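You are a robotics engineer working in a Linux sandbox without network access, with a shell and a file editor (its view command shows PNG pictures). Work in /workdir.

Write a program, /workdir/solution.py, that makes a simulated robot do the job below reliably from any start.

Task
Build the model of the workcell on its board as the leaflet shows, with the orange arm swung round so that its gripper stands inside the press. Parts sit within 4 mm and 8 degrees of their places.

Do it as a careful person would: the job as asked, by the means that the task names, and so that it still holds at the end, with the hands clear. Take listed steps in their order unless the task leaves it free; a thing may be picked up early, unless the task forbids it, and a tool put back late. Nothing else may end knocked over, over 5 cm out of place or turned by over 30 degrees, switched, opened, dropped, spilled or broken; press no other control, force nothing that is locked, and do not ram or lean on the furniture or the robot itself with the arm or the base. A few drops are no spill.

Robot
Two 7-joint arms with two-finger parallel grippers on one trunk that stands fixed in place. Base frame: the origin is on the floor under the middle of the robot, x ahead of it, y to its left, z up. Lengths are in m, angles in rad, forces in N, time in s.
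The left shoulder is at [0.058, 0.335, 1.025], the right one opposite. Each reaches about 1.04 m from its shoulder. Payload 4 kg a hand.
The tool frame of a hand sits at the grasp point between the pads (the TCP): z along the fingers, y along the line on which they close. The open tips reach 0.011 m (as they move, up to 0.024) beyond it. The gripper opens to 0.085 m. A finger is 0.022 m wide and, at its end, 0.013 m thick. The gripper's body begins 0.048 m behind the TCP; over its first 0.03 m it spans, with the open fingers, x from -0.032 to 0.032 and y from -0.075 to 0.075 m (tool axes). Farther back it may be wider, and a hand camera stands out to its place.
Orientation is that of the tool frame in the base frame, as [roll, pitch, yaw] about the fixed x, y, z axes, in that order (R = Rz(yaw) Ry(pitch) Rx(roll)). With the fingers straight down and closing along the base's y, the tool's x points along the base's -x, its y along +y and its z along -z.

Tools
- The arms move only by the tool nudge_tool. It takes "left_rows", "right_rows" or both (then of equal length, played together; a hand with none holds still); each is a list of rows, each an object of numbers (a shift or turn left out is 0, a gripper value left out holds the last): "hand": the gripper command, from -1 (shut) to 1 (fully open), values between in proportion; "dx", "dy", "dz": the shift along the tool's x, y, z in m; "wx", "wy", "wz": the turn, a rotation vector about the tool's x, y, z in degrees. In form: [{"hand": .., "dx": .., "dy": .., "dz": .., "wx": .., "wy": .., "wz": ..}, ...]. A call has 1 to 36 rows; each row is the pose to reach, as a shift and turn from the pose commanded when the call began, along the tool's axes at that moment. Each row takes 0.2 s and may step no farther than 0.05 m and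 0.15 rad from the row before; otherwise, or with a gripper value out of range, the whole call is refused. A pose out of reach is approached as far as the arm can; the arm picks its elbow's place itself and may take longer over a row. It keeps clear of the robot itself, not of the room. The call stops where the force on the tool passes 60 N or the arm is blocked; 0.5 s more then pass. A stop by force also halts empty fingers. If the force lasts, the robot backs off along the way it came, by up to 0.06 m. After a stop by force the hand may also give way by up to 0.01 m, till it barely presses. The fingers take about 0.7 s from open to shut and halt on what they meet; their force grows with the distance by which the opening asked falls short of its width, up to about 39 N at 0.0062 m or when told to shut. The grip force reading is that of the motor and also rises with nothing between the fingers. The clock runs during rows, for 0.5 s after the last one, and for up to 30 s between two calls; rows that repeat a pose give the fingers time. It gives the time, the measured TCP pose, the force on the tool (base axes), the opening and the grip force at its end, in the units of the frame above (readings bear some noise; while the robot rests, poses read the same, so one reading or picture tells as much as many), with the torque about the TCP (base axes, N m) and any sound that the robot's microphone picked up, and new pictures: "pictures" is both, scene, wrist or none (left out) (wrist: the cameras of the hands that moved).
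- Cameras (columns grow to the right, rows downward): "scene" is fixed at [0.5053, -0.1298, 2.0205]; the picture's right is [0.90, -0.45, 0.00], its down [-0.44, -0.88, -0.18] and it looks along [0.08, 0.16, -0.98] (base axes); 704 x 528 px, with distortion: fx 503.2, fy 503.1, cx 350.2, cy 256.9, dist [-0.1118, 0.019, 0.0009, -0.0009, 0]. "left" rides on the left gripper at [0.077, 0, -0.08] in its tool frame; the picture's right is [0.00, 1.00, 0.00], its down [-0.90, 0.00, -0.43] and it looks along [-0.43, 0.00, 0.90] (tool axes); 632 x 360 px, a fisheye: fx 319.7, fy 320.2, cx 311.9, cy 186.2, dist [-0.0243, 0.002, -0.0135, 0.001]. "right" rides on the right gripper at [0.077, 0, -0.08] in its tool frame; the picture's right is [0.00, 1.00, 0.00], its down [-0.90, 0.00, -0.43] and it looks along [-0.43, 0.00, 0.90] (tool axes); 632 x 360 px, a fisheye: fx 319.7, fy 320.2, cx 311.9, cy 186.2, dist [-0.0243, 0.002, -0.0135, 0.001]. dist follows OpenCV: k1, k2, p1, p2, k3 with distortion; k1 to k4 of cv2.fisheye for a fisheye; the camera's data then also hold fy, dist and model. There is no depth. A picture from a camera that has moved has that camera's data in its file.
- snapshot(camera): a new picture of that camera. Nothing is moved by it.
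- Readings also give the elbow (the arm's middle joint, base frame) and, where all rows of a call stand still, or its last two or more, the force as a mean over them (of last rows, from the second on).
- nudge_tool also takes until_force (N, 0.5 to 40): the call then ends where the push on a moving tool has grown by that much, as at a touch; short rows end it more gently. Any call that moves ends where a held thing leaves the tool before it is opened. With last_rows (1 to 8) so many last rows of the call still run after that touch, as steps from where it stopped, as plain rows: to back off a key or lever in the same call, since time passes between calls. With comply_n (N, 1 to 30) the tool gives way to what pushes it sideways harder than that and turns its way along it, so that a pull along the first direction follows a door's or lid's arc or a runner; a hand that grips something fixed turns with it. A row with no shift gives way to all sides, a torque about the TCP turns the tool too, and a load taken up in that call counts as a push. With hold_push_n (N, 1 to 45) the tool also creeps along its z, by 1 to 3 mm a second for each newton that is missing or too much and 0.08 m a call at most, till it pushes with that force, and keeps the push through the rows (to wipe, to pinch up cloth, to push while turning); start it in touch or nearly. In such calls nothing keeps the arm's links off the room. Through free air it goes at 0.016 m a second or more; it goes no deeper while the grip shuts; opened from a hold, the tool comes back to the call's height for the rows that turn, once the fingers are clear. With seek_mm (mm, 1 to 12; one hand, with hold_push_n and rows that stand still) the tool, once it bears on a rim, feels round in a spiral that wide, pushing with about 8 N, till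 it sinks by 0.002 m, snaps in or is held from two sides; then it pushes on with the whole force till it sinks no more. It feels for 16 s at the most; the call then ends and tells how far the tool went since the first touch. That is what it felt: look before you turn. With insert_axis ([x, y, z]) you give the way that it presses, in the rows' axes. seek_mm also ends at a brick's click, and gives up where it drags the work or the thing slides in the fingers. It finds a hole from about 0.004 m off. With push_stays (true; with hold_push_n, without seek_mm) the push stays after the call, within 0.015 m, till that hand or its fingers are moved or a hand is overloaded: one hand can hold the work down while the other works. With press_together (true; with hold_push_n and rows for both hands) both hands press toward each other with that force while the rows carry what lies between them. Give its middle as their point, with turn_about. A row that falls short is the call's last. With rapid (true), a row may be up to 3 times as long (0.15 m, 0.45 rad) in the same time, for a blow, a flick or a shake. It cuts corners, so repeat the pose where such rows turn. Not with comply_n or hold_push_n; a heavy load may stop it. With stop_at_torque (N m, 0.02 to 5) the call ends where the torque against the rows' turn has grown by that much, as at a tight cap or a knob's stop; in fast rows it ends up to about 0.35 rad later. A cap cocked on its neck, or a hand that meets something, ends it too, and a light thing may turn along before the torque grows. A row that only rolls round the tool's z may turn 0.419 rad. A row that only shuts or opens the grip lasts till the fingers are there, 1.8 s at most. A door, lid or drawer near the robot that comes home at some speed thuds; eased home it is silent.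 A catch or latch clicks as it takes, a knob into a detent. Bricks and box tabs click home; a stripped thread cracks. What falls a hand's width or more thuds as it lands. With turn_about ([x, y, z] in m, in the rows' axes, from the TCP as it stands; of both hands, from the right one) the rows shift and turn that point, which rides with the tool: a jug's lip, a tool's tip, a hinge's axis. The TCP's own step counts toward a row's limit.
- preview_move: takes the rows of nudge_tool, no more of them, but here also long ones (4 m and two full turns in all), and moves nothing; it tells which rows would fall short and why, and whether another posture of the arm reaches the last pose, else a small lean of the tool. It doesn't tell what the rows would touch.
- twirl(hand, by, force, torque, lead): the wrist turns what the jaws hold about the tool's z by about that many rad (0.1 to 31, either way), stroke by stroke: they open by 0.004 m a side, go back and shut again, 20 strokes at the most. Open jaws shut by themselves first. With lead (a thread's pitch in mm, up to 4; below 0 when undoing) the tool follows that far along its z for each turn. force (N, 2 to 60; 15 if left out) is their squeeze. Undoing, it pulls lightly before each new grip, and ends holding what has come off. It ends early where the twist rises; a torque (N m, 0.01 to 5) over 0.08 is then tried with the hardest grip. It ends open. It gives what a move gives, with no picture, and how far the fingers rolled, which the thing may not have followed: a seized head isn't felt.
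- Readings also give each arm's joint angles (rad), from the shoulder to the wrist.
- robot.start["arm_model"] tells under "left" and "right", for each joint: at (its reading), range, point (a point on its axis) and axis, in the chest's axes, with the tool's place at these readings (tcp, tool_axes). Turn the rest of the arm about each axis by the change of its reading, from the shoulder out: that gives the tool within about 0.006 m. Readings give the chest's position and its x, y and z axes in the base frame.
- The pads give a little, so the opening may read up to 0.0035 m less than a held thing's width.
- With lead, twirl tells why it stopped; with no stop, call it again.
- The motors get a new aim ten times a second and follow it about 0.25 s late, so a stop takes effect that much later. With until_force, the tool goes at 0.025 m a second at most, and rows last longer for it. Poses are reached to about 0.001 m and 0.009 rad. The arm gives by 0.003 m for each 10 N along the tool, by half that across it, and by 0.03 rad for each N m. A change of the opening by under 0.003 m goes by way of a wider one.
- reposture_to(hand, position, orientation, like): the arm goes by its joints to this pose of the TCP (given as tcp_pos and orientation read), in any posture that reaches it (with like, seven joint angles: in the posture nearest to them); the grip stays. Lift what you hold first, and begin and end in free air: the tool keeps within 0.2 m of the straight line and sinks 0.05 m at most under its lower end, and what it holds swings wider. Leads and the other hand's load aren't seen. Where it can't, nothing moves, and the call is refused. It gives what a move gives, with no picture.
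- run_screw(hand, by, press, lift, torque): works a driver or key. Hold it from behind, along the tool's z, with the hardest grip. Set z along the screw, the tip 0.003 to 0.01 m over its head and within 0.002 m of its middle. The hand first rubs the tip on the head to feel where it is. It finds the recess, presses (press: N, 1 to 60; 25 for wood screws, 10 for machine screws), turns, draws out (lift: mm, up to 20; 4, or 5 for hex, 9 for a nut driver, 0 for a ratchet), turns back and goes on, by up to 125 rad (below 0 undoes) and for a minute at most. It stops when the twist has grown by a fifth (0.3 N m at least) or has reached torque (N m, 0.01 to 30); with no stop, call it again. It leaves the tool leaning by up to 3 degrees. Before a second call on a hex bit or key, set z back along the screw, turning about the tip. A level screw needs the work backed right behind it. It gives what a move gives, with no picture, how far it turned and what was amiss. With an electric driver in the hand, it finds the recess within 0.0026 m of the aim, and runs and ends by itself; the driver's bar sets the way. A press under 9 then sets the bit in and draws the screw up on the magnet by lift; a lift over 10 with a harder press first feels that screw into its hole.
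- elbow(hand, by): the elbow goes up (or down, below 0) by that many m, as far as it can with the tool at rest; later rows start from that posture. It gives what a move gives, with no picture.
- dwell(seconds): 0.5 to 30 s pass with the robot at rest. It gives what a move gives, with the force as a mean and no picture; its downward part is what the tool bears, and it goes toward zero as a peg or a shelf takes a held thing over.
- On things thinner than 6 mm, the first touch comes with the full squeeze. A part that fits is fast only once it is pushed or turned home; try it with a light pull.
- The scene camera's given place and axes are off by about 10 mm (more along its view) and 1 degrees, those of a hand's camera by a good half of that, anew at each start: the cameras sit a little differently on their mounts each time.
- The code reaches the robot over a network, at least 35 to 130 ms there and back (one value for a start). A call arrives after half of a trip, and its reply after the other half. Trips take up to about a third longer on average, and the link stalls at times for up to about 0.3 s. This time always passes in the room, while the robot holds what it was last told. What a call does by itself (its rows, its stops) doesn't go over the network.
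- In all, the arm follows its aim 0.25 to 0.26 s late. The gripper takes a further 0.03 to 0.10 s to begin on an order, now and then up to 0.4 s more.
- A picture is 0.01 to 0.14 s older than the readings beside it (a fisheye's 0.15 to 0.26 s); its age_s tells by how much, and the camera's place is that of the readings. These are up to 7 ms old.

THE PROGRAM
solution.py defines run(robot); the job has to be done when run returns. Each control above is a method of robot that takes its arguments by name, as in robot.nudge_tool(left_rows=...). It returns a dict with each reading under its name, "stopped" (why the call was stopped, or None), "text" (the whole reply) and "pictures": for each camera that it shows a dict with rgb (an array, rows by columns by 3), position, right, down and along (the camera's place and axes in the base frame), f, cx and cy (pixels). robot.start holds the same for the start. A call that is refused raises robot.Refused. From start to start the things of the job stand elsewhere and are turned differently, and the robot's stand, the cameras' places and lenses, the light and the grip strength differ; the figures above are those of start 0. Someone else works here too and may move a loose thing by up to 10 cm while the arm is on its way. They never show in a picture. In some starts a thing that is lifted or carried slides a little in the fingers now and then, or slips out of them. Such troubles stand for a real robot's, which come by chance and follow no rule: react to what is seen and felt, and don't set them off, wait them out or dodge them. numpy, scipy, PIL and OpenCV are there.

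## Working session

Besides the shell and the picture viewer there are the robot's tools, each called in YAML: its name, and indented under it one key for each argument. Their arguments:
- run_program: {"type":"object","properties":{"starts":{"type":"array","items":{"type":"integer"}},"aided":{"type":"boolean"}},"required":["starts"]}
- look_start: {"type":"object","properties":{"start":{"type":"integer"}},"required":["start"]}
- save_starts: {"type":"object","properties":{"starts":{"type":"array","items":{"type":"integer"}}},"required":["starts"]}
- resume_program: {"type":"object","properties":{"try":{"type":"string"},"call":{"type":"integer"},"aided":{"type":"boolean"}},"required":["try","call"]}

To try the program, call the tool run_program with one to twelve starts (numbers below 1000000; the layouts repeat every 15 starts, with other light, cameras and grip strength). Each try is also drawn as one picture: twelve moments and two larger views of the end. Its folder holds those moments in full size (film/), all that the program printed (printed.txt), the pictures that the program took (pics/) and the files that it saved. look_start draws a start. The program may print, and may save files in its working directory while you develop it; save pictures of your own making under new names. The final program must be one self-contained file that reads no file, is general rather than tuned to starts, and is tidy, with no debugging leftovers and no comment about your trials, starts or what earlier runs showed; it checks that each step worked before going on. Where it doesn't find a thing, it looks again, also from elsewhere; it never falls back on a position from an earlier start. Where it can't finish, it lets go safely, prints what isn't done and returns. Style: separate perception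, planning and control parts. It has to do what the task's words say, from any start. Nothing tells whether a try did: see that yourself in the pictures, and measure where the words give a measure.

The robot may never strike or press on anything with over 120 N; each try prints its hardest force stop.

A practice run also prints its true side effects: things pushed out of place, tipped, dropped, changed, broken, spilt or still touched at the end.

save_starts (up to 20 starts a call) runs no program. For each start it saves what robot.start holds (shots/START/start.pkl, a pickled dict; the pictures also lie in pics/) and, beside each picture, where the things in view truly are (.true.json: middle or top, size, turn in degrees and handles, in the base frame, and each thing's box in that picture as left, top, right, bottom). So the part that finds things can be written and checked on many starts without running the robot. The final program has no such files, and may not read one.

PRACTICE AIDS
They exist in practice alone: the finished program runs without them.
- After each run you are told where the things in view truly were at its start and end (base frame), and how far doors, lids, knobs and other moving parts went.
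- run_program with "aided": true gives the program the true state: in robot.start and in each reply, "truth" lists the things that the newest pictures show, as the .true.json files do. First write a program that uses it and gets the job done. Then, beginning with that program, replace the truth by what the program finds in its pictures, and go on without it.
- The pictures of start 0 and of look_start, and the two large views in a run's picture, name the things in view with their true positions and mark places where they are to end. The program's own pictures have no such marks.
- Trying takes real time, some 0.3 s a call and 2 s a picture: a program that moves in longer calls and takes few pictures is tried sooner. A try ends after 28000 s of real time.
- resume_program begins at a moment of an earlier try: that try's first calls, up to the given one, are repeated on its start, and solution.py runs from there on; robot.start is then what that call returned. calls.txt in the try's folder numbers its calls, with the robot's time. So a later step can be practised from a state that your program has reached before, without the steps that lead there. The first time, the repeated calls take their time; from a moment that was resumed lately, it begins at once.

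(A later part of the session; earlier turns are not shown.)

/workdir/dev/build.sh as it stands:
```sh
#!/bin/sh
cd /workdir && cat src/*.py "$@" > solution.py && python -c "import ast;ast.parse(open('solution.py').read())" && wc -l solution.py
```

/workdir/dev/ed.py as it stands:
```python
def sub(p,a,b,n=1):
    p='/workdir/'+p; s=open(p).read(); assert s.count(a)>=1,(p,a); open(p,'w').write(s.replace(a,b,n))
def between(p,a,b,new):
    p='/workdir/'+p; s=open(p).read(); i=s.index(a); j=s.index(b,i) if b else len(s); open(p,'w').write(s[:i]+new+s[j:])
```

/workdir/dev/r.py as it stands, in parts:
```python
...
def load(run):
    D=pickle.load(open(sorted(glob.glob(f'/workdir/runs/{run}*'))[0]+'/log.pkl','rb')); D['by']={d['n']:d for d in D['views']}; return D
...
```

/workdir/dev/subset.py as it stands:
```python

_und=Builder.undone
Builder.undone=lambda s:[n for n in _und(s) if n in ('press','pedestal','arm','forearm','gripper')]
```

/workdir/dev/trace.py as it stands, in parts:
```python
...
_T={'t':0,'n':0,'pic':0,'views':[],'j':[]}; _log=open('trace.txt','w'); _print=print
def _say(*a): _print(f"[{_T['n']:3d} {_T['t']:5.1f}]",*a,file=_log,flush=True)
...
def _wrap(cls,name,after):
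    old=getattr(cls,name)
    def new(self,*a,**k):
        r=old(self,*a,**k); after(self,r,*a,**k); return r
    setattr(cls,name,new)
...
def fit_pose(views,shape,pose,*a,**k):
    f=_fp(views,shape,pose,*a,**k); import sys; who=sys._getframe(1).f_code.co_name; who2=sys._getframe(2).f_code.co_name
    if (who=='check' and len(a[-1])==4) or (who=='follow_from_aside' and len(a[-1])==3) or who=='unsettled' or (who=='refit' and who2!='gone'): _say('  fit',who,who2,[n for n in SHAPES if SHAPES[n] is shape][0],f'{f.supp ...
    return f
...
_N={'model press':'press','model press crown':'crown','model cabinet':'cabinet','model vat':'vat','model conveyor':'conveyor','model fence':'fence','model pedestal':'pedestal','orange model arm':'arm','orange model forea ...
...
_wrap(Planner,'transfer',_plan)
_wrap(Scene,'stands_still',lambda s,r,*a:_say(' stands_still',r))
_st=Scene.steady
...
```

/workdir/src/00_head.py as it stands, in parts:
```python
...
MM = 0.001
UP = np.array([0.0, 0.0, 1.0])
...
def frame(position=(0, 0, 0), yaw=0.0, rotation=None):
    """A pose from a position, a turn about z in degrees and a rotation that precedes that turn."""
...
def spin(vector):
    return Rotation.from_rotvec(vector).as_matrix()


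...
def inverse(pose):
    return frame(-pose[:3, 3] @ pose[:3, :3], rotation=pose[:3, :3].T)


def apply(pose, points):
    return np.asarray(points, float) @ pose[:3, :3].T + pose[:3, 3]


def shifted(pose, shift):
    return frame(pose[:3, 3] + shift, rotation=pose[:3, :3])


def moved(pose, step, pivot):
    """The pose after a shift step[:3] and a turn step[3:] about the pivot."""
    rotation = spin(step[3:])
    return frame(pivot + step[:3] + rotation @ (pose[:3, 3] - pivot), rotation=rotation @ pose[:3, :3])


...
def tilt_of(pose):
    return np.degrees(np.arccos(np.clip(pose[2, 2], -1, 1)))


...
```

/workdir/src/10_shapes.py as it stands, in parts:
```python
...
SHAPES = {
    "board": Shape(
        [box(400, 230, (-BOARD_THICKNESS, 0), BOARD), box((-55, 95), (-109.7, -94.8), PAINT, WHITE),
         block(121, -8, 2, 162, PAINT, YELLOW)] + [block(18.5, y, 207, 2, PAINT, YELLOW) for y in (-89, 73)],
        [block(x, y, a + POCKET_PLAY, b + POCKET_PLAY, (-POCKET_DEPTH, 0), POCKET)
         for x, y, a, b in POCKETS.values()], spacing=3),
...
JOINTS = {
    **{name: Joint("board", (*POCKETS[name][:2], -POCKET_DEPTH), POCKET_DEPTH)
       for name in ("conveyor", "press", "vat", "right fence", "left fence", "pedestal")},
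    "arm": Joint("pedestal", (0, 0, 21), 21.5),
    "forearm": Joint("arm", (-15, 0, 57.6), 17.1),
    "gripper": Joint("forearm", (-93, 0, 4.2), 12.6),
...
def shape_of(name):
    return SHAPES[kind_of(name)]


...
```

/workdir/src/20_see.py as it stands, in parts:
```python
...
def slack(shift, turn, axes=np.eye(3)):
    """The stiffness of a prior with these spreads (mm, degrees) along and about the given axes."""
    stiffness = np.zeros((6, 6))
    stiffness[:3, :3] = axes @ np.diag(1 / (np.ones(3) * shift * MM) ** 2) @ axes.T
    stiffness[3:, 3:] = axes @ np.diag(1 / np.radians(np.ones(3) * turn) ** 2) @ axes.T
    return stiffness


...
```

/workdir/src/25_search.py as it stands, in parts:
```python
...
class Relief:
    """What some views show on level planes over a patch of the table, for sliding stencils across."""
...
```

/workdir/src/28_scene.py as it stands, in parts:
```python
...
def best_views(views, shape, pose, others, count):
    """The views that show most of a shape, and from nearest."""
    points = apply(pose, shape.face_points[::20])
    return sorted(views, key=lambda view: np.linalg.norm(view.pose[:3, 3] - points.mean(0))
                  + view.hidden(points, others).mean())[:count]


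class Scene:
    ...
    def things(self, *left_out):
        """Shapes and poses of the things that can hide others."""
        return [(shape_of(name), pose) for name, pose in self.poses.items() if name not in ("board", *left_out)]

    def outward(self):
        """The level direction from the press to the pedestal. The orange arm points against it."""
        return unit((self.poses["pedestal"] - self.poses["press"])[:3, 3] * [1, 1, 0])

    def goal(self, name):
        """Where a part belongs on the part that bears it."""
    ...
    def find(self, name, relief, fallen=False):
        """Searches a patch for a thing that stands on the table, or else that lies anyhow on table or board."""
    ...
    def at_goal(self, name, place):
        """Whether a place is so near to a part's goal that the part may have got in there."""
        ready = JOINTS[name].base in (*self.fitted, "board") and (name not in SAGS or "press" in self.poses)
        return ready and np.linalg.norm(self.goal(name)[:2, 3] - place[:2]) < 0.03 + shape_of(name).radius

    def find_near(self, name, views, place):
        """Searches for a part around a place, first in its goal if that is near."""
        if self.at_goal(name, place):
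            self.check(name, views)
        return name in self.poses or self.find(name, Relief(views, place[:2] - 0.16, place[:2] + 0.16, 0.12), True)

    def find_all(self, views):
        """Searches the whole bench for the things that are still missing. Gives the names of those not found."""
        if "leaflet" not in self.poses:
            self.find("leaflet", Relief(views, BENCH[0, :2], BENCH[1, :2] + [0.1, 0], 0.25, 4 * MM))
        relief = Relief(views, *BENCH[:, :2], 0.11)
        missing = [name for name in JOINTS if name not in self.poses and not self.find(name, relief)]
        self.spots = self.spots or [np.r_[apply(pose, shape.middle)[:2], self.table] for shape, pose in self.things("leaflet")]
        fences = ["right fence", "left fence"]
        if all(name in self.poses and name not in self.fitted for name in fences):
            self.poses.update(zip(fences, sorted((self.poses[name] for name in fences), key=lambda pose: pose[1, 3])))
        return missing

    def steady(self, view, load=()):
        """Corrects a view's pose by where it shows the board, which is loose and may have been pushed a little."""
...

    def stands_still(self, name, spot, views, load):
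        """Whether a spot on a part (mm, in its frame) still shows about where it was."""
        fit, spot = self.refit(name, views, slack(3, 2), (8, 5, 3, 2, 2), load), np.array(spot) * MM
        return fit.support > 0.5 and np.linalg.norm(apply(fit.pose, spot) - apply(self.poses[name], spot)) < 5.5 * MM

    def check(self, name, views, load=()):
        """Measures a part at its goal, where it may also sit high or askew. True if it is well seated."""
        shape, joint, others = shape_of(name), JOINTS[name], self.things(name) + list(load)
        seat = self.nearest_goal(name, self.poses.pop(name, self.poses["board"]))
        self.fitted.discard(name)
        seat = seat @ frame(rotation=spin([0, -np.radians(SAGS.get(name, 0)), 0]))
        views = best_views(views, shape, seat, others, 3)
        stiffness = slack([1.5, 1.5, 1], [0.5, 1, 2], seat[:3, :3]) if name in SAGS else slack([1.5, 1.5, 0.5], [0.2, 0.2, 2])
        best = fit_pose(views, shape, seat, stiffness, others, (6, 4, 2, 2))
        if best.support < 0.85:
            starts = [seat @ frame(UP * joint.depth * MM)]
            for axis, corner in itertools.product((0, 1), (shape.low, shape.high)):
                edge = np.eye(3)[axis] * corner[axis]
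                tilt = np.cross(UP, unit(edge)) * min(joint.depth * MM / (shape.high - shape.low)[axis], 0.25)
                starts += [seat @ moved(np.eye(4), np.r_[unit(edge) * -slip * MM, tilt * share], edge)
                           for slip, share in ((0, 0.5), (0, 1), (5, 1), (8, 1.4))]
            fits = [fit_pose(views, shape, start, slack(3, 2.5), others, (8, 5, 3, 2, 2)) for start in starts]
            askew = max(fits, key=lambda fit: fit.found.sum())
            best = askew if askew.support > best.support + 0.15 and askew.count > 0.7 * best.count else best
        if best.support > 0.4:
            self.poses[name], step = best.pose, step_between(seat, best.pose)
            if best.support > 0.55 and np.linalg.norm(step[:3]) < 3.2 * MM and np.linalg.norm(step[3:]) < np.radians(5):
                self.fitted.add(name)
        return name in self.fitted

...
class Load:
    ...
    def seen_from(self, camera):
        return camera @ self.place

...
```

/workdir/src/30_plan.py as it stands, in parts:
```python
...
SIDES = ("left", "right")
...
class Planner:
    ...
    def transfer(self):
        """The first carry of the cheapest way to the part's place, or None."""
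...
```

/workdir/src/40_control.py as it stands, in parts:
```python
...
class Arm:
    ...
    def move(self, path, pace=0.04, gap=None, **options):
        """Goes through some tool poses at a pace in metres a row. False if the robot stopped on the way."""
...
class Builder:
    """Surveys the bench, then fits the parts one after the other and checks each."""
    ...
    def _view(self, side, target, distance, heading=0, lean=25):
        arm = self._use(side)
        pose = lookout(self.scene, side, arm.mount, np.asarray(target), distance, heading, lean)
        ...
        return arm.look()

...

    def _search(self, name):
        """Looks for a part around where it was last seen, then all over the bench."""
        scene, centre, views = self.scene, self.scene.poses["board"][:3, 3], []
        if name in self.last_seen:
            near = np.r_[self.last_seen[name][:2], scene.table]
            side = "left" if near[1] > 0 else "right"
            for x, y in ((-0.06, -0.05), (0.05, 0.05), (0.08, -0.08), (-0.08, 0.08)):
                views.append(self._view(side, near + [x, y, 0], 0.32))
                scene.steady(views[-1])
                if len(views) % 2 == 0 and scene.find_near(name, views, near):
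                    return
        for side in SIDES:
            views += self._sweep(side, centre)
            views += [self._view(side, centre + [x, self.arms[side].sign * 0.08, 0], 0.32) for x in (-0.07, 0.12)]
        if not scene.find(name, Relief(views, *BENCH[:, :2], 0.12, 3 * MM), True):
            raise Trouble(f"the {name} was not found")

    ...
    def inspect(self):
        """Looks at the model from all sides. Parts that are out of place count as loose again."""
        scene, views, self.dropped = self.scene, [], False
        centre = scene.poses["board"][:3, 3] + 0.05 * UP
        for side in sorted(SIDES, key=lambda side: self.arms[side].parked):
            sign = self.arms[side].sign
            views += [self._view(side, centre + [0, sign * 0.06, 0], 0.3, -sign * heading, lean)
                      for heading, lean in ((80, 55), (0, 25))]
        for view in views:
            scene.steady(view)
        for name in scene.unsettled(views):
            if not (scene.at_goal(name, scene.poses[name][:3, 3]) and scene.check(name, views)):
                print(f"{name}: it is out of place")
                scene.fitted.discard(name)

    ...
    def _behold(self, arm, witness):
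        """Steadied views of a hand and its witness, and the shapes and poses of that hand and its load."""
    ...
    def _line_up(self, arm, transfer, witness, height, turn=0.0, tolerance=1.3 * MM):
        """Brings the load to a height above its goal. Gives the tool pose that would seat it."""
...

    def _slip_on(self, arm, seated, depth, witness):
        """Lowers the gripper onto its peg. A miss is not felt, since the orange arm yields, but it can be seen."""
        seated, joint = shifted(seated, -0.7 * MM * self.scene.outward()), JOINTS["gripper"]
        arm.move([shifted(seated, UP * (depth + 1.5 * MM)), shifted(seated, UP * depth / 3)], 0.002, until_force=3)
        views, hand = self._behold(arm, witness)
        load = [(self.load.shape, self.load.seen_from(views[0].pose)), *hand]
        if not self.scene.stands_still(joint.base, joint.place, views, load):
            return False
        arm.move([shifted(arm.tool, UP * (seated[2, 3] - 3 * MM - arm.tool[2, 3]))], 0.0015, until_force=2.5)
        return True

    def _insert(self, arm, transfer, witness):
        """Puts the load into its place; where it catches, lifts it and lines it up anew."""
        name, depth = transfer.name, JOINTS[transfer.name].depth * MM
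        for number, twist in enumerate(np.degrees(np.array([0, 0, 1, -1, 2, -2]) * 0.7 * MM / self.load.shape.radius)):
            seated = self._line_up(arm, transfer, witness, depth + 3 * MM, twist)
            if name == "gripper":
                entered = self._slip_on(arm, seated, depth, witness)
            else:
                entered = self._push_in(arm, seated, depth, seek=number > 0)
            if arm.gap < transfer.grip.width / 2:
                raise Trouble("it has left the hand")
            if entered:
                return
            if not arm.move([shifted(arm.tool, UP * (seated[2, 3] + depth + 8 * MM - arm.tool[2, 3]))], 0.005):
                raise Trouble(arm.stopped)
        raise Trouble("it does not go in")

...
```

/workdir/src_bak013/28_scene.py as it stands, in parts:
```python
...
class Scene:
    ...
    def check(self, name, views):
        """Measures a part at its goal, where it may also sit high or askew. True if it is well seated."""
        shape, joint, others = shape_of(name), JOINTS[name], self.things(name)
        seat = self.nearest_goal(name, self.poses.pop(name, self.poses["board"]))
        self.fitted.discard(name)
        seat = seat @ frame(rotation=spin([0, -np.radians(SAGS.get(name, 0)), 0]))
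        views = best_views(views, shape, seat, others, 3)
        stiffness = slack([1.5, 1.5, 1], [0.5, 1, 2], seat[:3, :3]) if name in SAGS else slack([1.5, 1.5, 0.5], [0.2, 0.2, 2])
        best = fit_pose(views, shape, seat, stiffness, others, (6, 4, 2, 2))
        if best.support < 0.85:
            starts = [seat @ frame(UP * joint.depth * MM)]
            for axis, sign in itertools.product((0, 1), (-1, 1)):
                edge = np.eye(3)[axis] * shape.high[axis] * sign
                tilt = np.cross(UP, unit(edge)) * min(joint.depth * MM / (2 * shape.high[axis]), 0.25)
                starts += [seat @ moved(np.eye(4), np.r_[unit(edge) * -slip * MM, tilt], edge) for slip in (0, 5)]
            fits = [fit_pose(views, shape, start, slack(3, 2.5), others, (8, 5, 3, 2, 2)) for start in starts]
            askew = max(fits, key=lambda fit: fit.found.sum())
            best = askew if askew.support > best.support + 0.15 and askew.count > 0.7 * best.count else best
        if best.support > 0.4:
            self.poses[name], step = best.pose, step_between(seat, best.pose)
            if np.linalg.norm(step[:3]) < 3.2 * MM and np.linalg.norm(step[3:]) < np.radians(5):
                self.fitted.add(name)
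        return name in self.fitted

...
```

```bash
cd /workdir/dev && python - <<'E'
from ed import *
between('src/28_scene.py','    def stands_still(','    def check(','''    def is_home(self, name, pose, views, load):
        """Whether a held part is home on its peg, while the part that bears it may have yielded to the push."""
        joint, others = JOINTS[name], self.things(JOINTS[name].base) + load
        starts = [self.poses[joint.base] @ moved(np.eye(4), np.r_[0, 0, 0, 0, -np.radians(pitch), 0], -30 * MM * UP)
                  for pitch in (0, 2.5, 5, 9)]
        fit = max((fit_pose(views, shape_of(joint.base), start, slack(2, 1.5), others, (6, 4, 2, 2)) for start in starts),
                  key=lambda fit: fit.support)
        return fit.support > 0.5 and np.linalg.norm(apply(fit.pose, np.array(joint.place) * MM) - pose[:3, 3]) < 6 * MM

''')
sub('src/28_scene.py','''        views = best_views(views, shape, seat, others, 3)
        stiffness = slack([1.5''','''        stiffness = slack([1.5''')
sub('src/28_scene.py','''            best = askew if askew.support > best.support + 0.15 and askew.count > 0.7 * best.count else best
''','''            if askew.support > best.support + 0.15 / np.sqrt(len(views)) and askew.count > 0.7 * best.count:
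                best = askew
''')
sub('src/28_scene.py','if best.support > 0.55 and np.linalg.norm(step[:3])','if np.linalg.norm(step[:3])')
between('src/28_scene.py','    def find_near(','    def find_all(','')
between('src/40_control.py','    def _slip_on(','    def _insert(','''    def _slip_on(self, arm, seated, depth, witness):
        """Lowers the gripper onto its peg and jiggles it home. The orange arm yields, so a miss is seen, not felt."""
        inward, way = -self.scene.outward(), ((0.5, depth / MM + 1.5), (0.5, 4), (2.5, -2), (-2, -3), (2, -3), (0, -3))
        arm.move([shifted(seated, (inward * along + UP * height) * MM) for along, height in way], 0.0013, until_force=4)
        views, hand = self._behold(arm, witness)
        pose = self.load.seen_from(views[0].pose)
        return self.scene.is_home("gripper", pose, views, [(self.load.shape, pose), *hand])

''')
between('src/40_control.py','    def _search(','        for side in SIDES:\n            views += self._sweep','''    def _views_around(self, centre):
        """Steadied views of a point on the board from four sides."""
        views = []
        for side in sorted(SIDES, key=lambda side: self.arms[side].parked):
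            sign = self.arms[side].sign
            views += [self._view(side, centre + [0, sign * 0.06, 0], 0.3, -sign * heading, lean)
                      for heading, lean in ((80, 55), (0, 25))]
        for view in views:
            self.scene.steady(view)
        return views

    def _search(self, name):
        """Looks for a part in its goal and around where it was last seen, then all over the bench."""
        scene, centre, views = self.scene, self.scene.poses["board"][:3, 3], []
        if name in self.last_seen:
            near = np.r_[self.last_seen[name][:2], scene.table]
            if scene.at_goal(name, near):
                scene.check(name, self._views_around(scene.goal(name)[:3, 3]))
            side = "left" if near[1] > 0 else "right"
            for x, y in ((-0.06, -0.05), (0.05, 0.05), (0.08, -0.08), (-0.08, 0.08)):
                if name in scene.poses:
                    return
                views.append(self._view(side, near + [x, y, 0], 0.32))
                scene.steady(views[-1])
                if len(views) % 2 == 0 and scene.find(name, Relief(views, near[:2] - 0.16, near[:2] + 0.16, 0.12), True):
                    return
''')
between('src/40_control.py','        scene, views, self.dropped = self.scene, [], False','        for name in scene.unsettled','''        scene, self.dropped = self.scene, False
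        views = self._views_around(scene.poses["board"][:3, 3] + 0.05 * UP)
''')
sub('dev/trace.py',"_wrap(Scene,'stands_still',lambda s,r,*a:_say(' stands_still',r))","""def _home(s,r,name,pose,*a):
    try: F,G=_tp('forearm'),_tp('gripper'); _say(' is_home',r,'true rel',(inverse(F@frame((-.093,0,.0042)))@G)[:3,3]*1e3,round(tilt_of(F)))
    except Exception: _say(' is_home',r)
_wrap(Scene,'is_home',_home)
def _tp(name):
    t=[t for t in _T['truth'] if _N.get(t['name'])==name][0]
    return frame(t['centre'],t['yaw'],spin([0,-np.radians(t['tilt']),0]))@frame(-SHAPES[name].middle)""")
E
cat > x1.py <<'E'

_ins=Builder._insert
def _insert(s,arm,transfer,witness):
    if transfer.name!='gripper': return _ins(s,arm,transfer,witness)
    depth=0.0126; o=s.scene.outward(); rob=arm.robot
    for by,bx in ((0,0),(1.5,0),(-1,0),(-3.5,0),(0,1),(0,-3.5),(0,0)):
        seated=s._line_up(arm,transfer,witness,depth+3*MM)
        seated=shifted(seated,(-by*o+bx*np.cross(UP,o))*MM); _say('VARIANT',by,bx)
        s._slip_on(arm,seated,depth,witness)
        arm.move([shifted(arm.tool,UP*(seated[2,3]+depth+8*MM-arm.tool[2,3]))],0.004)
    return _ins(s,arm,transfer,witness)
Builder._insert=_insert
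E
cd ..; dev/build.sh dev/trace.py dev/subset.py dev/x1.py
```

```text
1838 solution.py
```

run_program:
  starts: [2,36,37,38]
  aided: true

```text
start 2: the program ran to its end; ended at 497 s after 327 calls; force stops 0; side effects: none; picture: runs/020_start2/film.png
truly, at the start (base frame, m): model press middle [0.731, 0.419, 0.8], turned -93.0 degrees; model press crown middle [0.628, 0.518, 0.75], turned -82.0 degrees; model cabinet middle [0.57, 0.387, 0.76], turned -105.0 degrees; model vat middle [0.75, 0.532, 0.789], turned -104.0 degrees; model conveyor middle [0.669, -0.353, 0.767], turned -98.0 degrees; model fence middle [0.843, 0.444, 0.79], turned -103.0 degrees; model fence middle [0.813, -0.158, 0.79], turned -90.0 degrees; model pedestal middle [0.605, -0.16, 0.761], turned -55.0 degrees; orange model arm middle [0.606, -0.25, 0.777], turned -88.0 degrees; orange model forearm middle [0.692, -0.177, 0.748], turned -96.0 degrees; model gripper middle [0.755, -0.186, 0.746], turned -92.0 degrees; layout board middle [0.685, 0.11, 0.747], turned -90.0 degrees
truly, at the end (base frame, m): model press middle [0.64, 0.238, 0.806], turned -90.0 degrees; model press crown middle [0.628, 0.518, 0.75], turned -82.0 degrees; model cabinet middle [0.57, 0.387, 0.76], turned -105.0 degrees; model vat middle [0.75, 0.532, 0.789], turned -104.0 degrees; model conveyor middle [0.669, -0.353, 0.767], turned -98.0 degrees; model fence middle [0.843, 0.444, 0.79], turned -103.0 degrees; model fence middle [0.813, -0.158, 0.79], turned -90.0 degrees; model pedestal middle [0.64, 0.075, 0.767], turned -90.0 degrees; orange model arm middle [0.64, 0.078, 0.806], turned -88.0 degrees; orange model forearm middle [0.638, 0.13, 0.831], turned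 -88.0 degrees; model gripper middle [0.639, 0.217, 0.824], turned -90.0 degrees
gripper: it does not show in its place
The model is built.
cpu 100 MB 480

start 36: the program ran to its end; ended at 449 s after 294 calls; force stops 0; side effects: none; picture: runs/020_start36/film.png
truly, at the start (base frame, m): model press middle [0.742, 0.404, 0.8], turned -59.0 degrees; model press crown middle [0.608, 0.524, 0.75], turned -55.0 degrees; model cabinet middle [0.594, 0.364, 0.76], turned -89.0 degrees; model vat middle [0.725, 0.509, 0.789], turned -67.0 degrees; model conveyor middle [0.73, -0.337, 0.767], turned -69.0 degrees; model fence middle [0.858, 0.396, 0.79], turned -59.0 degrees; model fence middle [0.913, -0.093, 0.79], turned -105.0 degrees; model pedestal middle [0.597, -0.157, 0.761], turned -54.0 degrees; orange model arm middle [0.577, -0.256, 0.777], turned -108.0 degrees; orange model forearm middle [0.682, -0.208, 0.748], turned -64.0 degrees; model gripper middle [0.767, -0.179, 0.746], turned -70.0 degrees; layout board middle [0.685, 0.11, 0.747], turned -90.0 degrees
truly, at the end (base frame, m): model press middle [0.64, 0.238, 0.806], turned -90.0 degrees; model press crown middle [0.608, 0.524, 0.75], turned -55.0 degrees; model cabinet middle [0.594, 0.364, 0.76], turned -89.0 degrees; model vat middle [0.725, 0.509, 0.789], turned -67.0 degrees; model conveyor middle [0.73, -0.337, 0.767], turned -69.0 degrees; model fence middle [0.858, 0.396, 0.79], turned -59.0 degrees; model fence middle [0.913, -0.093, 0.79], turned -105.0 degrees; model pedestal middle [0.64, 0.074, 0.767], turned -90.0 degrees; orange model arm middle [0.64, 0.078, 0.806], turned -89.0 degrees; orange model forearm middle [0.64, 0.13, 0.832],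 turned -89.0 degrees; model gripper middle [0.638, 0.218, 0.828], turned -89.0 degrees
The model is built.
cpu 96 MB 475

start 37: the program ran to its end; ended at 1365 s after 885 calls; force stops 0; side effects: md gripper on the floor; picture: runs/020_start37/film.png
truly, at the start (base frame, m): model press middle [0.745, 0.378, 0.8], turned -121.0 degrees; model press crown middle [0.587, 0.517, 0.75], turned -82.0 degrees; model cabinet middle [0.6, 0.349, 0.76], turned -63.0 degrees; model vat middle [0.732, 0.477, 0.789], turned -103.0 degrees; model conveyor middle [0.659, -0.307, 0.767], turned -86.0 degrees; model fence middle [0.835, 0.415, 0.79], turned -61.0 degrees; model fence middle [0.849, -0.126, 0.79], turned -113.0 degrees; model pedestal middle [0.583, -0.165, 0.761], turned -101.0 degrees; orange model arm middle [0.609, -0.24, 0.777], turned -85.0 degrees; orange model forearm middle [0.673, -0.184, 0.748], turned -92.0 degrees; model gripper middle [0.738, -0.177, 0.746], turned -102.0 degrees; layout board middle [0.685, 0.11, 0.747], turned -90.0 degrees
truly, at the end (base frame, m): model press middle [0.64, 0.238, 0.806], turned -90.0 degrees; model press crown middle [0.587, 0.517, 0.75], turned -82.0 degrees; model cabinet middle [0.6, 0.349, 0.76], turned -63.0 degrees; model vat middle [0.732, 0.477, 0.789], turned -103.0 degrees; model conveyor middle [0.659, -0.307, 0.767], turned -86.0 degrees; model fence middle [0.835, 0.415, 0.79], turned -61.0 degrees; model fence middle [0.849, -0.126, 0.79], turned -113.0 degrees; model pedestal middle [0.64, 0.075, 0.767], turned -90.0 degrees; orange model arm middle [0.64, 0.077, 0.805], turned -88.0 degrees; orange model forearm middle [0.638, 0.12, 0.811], turned -86.0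 degrees; model gripper middle [0.64, -0.298, 0.005], turned 96.0 degrees
pedestal: not where it was: pedestal
pedestal SLID [-0.04 -0.34 -5.08 -0.38 -0.05  0.  ]
forearm: it does not show in its place
gripper: it does not show in its place
gripper: the arm fell short
gripper: it does not go in
gripper: stopped in row 3 (left hand): the held thing left the tool; the commanded pose is now the measured one
forearm: it is out of place
forearm: not where it was: forearm
forearm: the forearm was not found
forearm: it does not show where it was
forearm: the forearm was not found
forearm: not where it was: forearm
forearm: the forearm was not found
forearm: the forearm was not found
Stopped: the forearm could not be fitted
Not fitted: forearm, gripper
cpu 224 MB 529

start 38: the program ran to its end; ended at 1301 s after 927 calls; force stops 0; side effects: none; picture: runs/020_start38/film.png
truly, at the start (base frame, m): model press middle [0.748, 0.384, 0.8], turned -57.0 degrees; model press crown middle [0.587, 0.464, 0.75], turned -92.0 degrees; model cabinet middle [0.576, 0.377, 0.76], turned -81.0 degrees; model vat middle [0.738, 0.531, 0.789], turned -98.0 degrees; model conveyor middle [0.644, -0.344, 0.767], turned -107.0 degrees; model fence middle [0.834, 0.269, 0.79], turned -102.0 degrees; model fence middle [0.83, -0.2, 0.79], turned -66.0 degrees; model pedestal middle [0.603, -0.157, 0.761], turned -99.0 degrees; orange model arm middle [0.619, -0.25, 0.777], turned -96.0 degrees; orange model forearm middle [0.695, -0.174, 0.748], turned -84.0 degrees; model gripper middle [0.749, -0.171, 0.746], turned -88.0 degrees; layout board middle [0.685, 0.11, 0.747], turned -90.0 degrees
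truly, at the end (base frame, m): model press middle [0.64, 0.238, 0.806], turned -90.0 degrees; model press crown middle [0.587, 0.464, 0.75], turned -92.0 degrees; model cabinet middle [0.576, 0.377, 0.76], turned -81.0 degrees; model vat middle [0.738, 0.531, 0.789], turned -98.0 degrees; model conveyor middle [0.644, -0.344, 0.767], turned -107.0 degrees; model fence middle [0.834, 0.269, 0.79], turned -102.0 degrees; model fence middle [0.83, -0.2, 0.79], turned -66.0 degrees; model pedestal middle [0.64, 0.074, 0.767], turned -90.0 degrees; orange model arm middle [0.64, 0.077, 0.805], turned -92.0 degrees; orange model forearm middle [0.641, 0.119, 0.811], turned -92.0 degrees; model gripper middle [0.621, -0.055, 0.76], turned -100.0 degrees
forearm: stopped in row 13 (right hand): the held thing left the tool; the commanded pose is now the measured one
forearm SLID [ 0.02  0.58 -0.68  1.15  0.02  0.05]
gripper: it does not show in its place
gripper: the arm fell short
gripper: it does not go in
gripper: it does not show where it was
gripper: no way to grip it was found
gripper: no way to grip it was found
gripper: it does not go in
gripper: it does not show where it was
Stopped: the gripper could not be fitted
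Not fitted: gripper
cpu 269 MB 562
```

```bash
cd /workdir && for s in 2 36 37 38; do echo == $s; sed -n '/PLAN gripper/,$p' runs/020_start$s/trace.txt | grep "VARI\|home\|\*\*\|] check\|PLAN\|touch" | cut -c13-130 | sed 'N;s/\(VARIANT.*\)\n/\1 /;P;D'; done
```

```text
== 2
PLAN gripper right c1.6 w18 s[0. 0. 8.] tw0 lean25 h88>90 r689>710 final True
VARIANT 0 0  is_home True true rel [-0.36 -1.   -0.09] 4
VARIANT 1.5 0  is_home True true rel [-0.11  0.    0.56] 3
VARIANT -1 0  is_home True true rel [-0.65 -0.06  6.5 ] 12
VARIANT -3.5 0  is_home True true rel [ 4.1  -0.27 11.58] 17
VARIANT 0 1  is_home False true rel [ 1.73  0.84 14.31] 18
VARIANT 0 -3.5  is_home True true rel [ 1.78 -3.16 15.27] 19
VARIANT 0 0  is_home True true rel [ 2.24  0.84 16.17] 19
 is_home False true rel [ 0.97  0.87 15.55] 19
 is_home True true rel [ 1.88 -0.16 15.23] 19
check gripper False 2 [-0.19 -1.82  0.91 -4.58 15.24 -1.77] ERR [-0.79 -0.34  7.07] tilt 16.0/0
** gripper: it does not show in its place
check gripper True 4 [-1.3  -1.63 -2.13 -4.43 -0.16 -2.9 ] ERR [-2.19 -0.15  4.38] tilt 6.5/0
** The model is built.
== 36
PLAN gripper right c5.2 w18 s[0. 0. 8.] tw-20 lean25 h91>90 r723>714 final True
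VARIANT 0 0  is_home True true rel [-0.23 -1.    0.5 ] 4
VARIANT 1.5 0  is_home True true rel [-1.17 -0.05 -0.39] 3
VARIANT -1 0   call {'until_force': 4} [637.6 176.6 853.3] F [-0.3, 2.1, 2.5] M [0.07, -0.04, 0.04] gap 0.018 stopped in row 17 (ri
 is_home False true rel [ 0.52  0.47 11.09] 10
VARIANT -3.5 0   call {'until_force': 4} [637.5 172.7 855.3] F [0.5, 1.0, 2.0] M [0.03, 0.02, -0.01] gap 0.018 stopped in row 19 (rig
 is_home False true rel [ 8.88 -0.6  12.46] 11
VARIANT 0 1  is_home True true rel [-0.13 -0.07  1.1 ] 4
VARIANT 0 -3.5   call {'until_force': 4} [633.4 175.  854.2] F [-0.1, 1.7, 2.8] M [0.08, 0.01, 0.0] gap 0.018 stopped in row 20 (righ
 is_home False true rel [ 8.71 -5.4  11.47] 11
VARIANT 0 0  is_home True true rel [-0.06  0.    0.16] 3
 is_home True true rel [-0.05  0.54  2.09] 4
check gripper True 2 [-0.12  0.36 -1.17 -2.88  0.26  0.66] ERR [ 0.98 -0.41 -1.73] tilt 6.0/5
** The model is built.
== 37
PLAN gripper right c3.3 w18 s[0. 0. 8.] tw0 lean25 h78>90 r642>713 final True
VARIANT 0 0  is_home True true rel [-0.24 -0.06  0.5 ] 4
VARIANT 1.5 0  is_home True true rel [-1.23 -1.    0.57] 4
VARIANT -1 0  is_home True true rel [30.1   5.36 63.48] 56
VARIANT -3.5 0  is_home False true rel [31.22  5.22 61.83] 56
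VARIANT 0 1  is_home True true rel [29.31  6.36 62.87] 56
VARIANT 0 -3.5  is_home False true rel [28.87  2.51 65.31] 56
VARIANT 0 0  is_home True true rel [30.6   4.36 63.82] 56
 is_home True true rel [30.12  6.43 64.53] 56
check gripper False 2 [ 2.61 -0.79 -7.28  2.44  0.95 -0.42] ERR [-0.35  0.09 -0.67] tilt 1.1/0
** gripper: it does not show in its place
check gripper False 4 [ 2.3  -0.93 -6.31  2.46  0.42 -0.21] ERR [-0.84 -0.06  0.31] tilt 0.8/0
PLAN gripper left c0.5 w18 s[0. 0. 8.] tw0 lean9 h90>90 r631>623 final True
  call {'until_force': 3} [ 609.  -100.7  782.8] F [-0.8, 0.1, 0.2] M [0.08, -0.02, 0.03] gap 0.0179 stopped in row 5 
** gripper: the arm fell short
PLAN gripper left c0.8 w18 s[0. 0. 8.] tw0 lean-0 h-103>-90 r707>609 final True
VARIANT 0 0  is_home False true rel [28.38  3.77 62.46] 56
VARIANT 1.5 0  is_home False true rel [27.88  5.43 63.19] 56
VARIANT -1 0  is_home False true rel [28.46  5.76 62.35] 56
VARIANT -3.5 0  is_home False true rel [29.53  4.63 60.75] 56
VARIANT 0 1  is_home False true rel [27.34  5.9  64.  ] 56
VARIANT 0 -3.5  is_home False true rel [27.7   0.84 63.46] 56
VARIANT 0 0  is_home False true rel [27.86  4.84 63.23] 56
 is_home False true rel [27.86  4.84 63.23] 56
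 is_home False true rel [27.3   4.9  64.06] 56
 is_home False true rel [27.88  5.43 63.19] 56
 is_home False true rel [27.83  4.24 63.28] 56
 is_home False true rel [27.87  5.04 63.22] 56
 is_home False true rel [28.35  3.57 62.51] 56
  call {'until_force': 3} [ 607.6 -102.3  785.6] F [0.6, 1.1, -0.4] M [0.04, 0.0, 0.02] gap 0.0182 stopped in row 8 (l
** gripper: it does not go in
PLAN gripper left c0.8 w18 s[0. 0. 8.] tw0 lean0 h78>90 r705>609 final True
** gripper: stopped in row 3 (left hand): the held thing left the tool; the commanded pose is now the measured one
check forearm False 4
** forearm: it is out of place
check forearm False 4 [-1.48  9.09  8.15  6.94 -1.66  2.3 ] ERR [-0.79 15.83 35.14] tilt 7.1/56
PLAN forearm left c0.1 w19 s[0. 0. 9.] tw0 lean-2 h-88>-90 r640>637 final True
** forearm: not where it was: forearm
check forearm False 4
 ** forearm: the forearm was not found
 check forearm False 4 [-3.91  0.58  5.51 -2.41 13.77  4.75] ERR [-2.79  8.92 26.37] tilt 14.2/56
 PLAN forearm left c0.4 w19 s[0. 0. 9.] tw0 lean-16 h96>90 r697>637 final True
 ** forearm: it does not show where it was
 check forearm False 4
 ** forearm: the forearm was not found
 check forearm False 4 [-1.82  8.49  7.95  6.04 -0.33  2.13] ERR [-0.77 15.45 34.36] tilt 6.0/56
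 PLAN forearm left c0.2 w19 s[0. 0. 9.] tw0 lean9 h-88>-90 r622>617 final True
 ** forearm: not where it was: forearm
 check forearm False 4
 ** forearm: the forearm was not found
 check forearm False 4
 ** forearm: the forearm was not found
 ** Stopped: the forearm could not be fitted
 ** Not fitted: forearm, gripper
== 38
PLAN gripper right c3.1 w18 s[0. 0. 8.] tw-10 lean25 h81>90 r670>712 final True
VARIANT 0 0  is_home True true rel [-0.46  0.   -0.55] 5
VARIANT 1.5 0  is_home True true rel [-0.44  0.6   1.39] 6
VARIANT -1 0  is_home True true rel [-0.46  0.   -0.55] 5
VARIANT -3.5 0   call {'until_force': 4} [639.  175.4 851.5] F [-0.2, 2.0, 3.2] M [0.08, 0.01, 0.0] gap 0.0182 stopped in row 20 (rig
 is_home False true rel [ 7.66 -0.4  11.49] 12
VARIANT 0 1  is_home True true rel [-0.34  0.6   2.39] 6
VARIANT 0 -3.5  is_home False true rel [-0.9  -7.9  12.96] 20
VARIANT 0 0  is_home False true rel [-0.14 -4.3  15.83] 21
 is_home False true rel [ 0.43 -4.27 14.54] 21
 is_home False true rel [26.7  -4.29 64.95] 56
 is_home False true rel [28.06 -3.68 65.8 ] 56
 is_home False true rel [27.22 -3.29 65.25] 56
 is_home False true rel [27.23 -4.08 65.24] 56
 is_home True true rel [28.08 -4.89 65.77] 56
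check gripper False 2 [-0.19  0.33 -7.42  2.07 -2.25 -0.7 ] ERR [ 0.31 -0.24 -1.28] tilt 3.3/0
** gripper: it does not show in its place
check gripper False 4 [-0.44  0.25 -6.25  2.43 -2.29 -0.39] ERR [-0.13 -0.34  0.11] tilt 3.2/0
PLAN gripper left c0.5 w18 s[0. 0. 8.] tw0 lean9 h90>90 r611>622 final True
  call {'until_force': 3} [612.9 -90.3 782.1] F [0.2, 0.1, -0.3] M [-0.01, 0.02, -0.02] gap 0.0179 stopped in row 4 (l
** gripper: the arm fell short
PLAN gripper left c0.7 w18 s[0. 0. 8.] tw0 lean0 h-99>-90 r701>607 final True
VARIANT 0 0  is_home False true rel [28.56 -0.42 63.97] 56
VARIANT 1.5 0  is_home False true rel [26.08 -1.53 65.87] 56
VARIANT -1 0  is_home False true rel [28.58 -1.42 63.95] 56
VARIANT -3.5 0  is_home False true rel [29.99 -1.28 60.07] 56
VARIANT 0 1  is_home False true rel [27.71  0.58 63.44] 56
VARIANT 0 -3.5  is_home False true rel [28.1  -5.45 64.66] 56
VARIANT 0 0  is_home False true rel [28.6  -2.42 63.92] 56
 is_home False true rel [28.58 -1.42 63.95] 56
 is_home False true rel [28.   -0.46 64.8 ] 56
 is_home False true rel [28.6  -1.82 63.92] 56
 is_home False true rel [28.   -1.06 64.81] 56
 is_home False true rel [27.78 -2.22 63.35] 56
 is_home False true rel [28.26 -1.63 63.71] 56
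  call {'until_force': 3} [615.4 -88.4 781.3] F [-1.0, 0.4, 0.4] M [-0.03, 0.0, 0.01] gap 0.0181 stopped in row 9 (lef
** gripper: it does not go in
PLAN gripper left c0.8 w18 s[0. 0. 8.] tw0 lean-0 h81>90 r698>607 final True
** gripper: it does not show where it was
** gripper: no way to grip it was found
** gripper: no way to grip it was found
PLAN gripper right c2.3 w18 s[0. 0. 8.] tw0 lean-25 h-101>-90 r540>710 final True
 VARIANT 0 0   is_home False true rel [28.38 -5.61 63.53] 56
 VARIANT 1.5 0   is_home False true rel [27.84 -6.65 64.33] 56
 VARIANT -1 0   is_home False true rel [28.96 -6.58 62.67] 56
 VARIANT -3.5 0   is_home False true rel [30.64 -6.47 60.18] 56
 VARIANT 0 1   is_home False true rel [27.84 -5.62 63.25] 56
 VARIANT 0 -3.5   is_home False true rel [ 28.48 -10.61  63.38] 56
 VARIANT 0 0   is_home False true rel [28.38 -5.61 63.53] 56
  is_home False true rel [28.38 -5.61 63.53] 56
  is_home False true rel [28.38 -5.61 63.53] 56
  is_home False true rel [27.84 -6.02 63.25] 56
  is_home False true rel [28.4  -6.21 63.51] 56
  is_home False true rel [27.84 -6.42 63.26] 56
  is_home False true rel [27.85 -5.82 63.25] 56
   call {'until_force': 3} [614.5 -95.4 782. ] F [-0.4, -1.4, 0.8] M [-0.01, -0.03, 0.0] gap 0.0182 stopped in row 9 (
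 ** gripper: it does not go in
 PLAN gripper left c3.8 w18 s[0. 0. 8.] tw0 lean0 h-101>-90 r703>607 final True
 ** gripper: it does not show where it was
 ** Stopped: the gripper could not be fitted
 ** Not fitted: gripper
```

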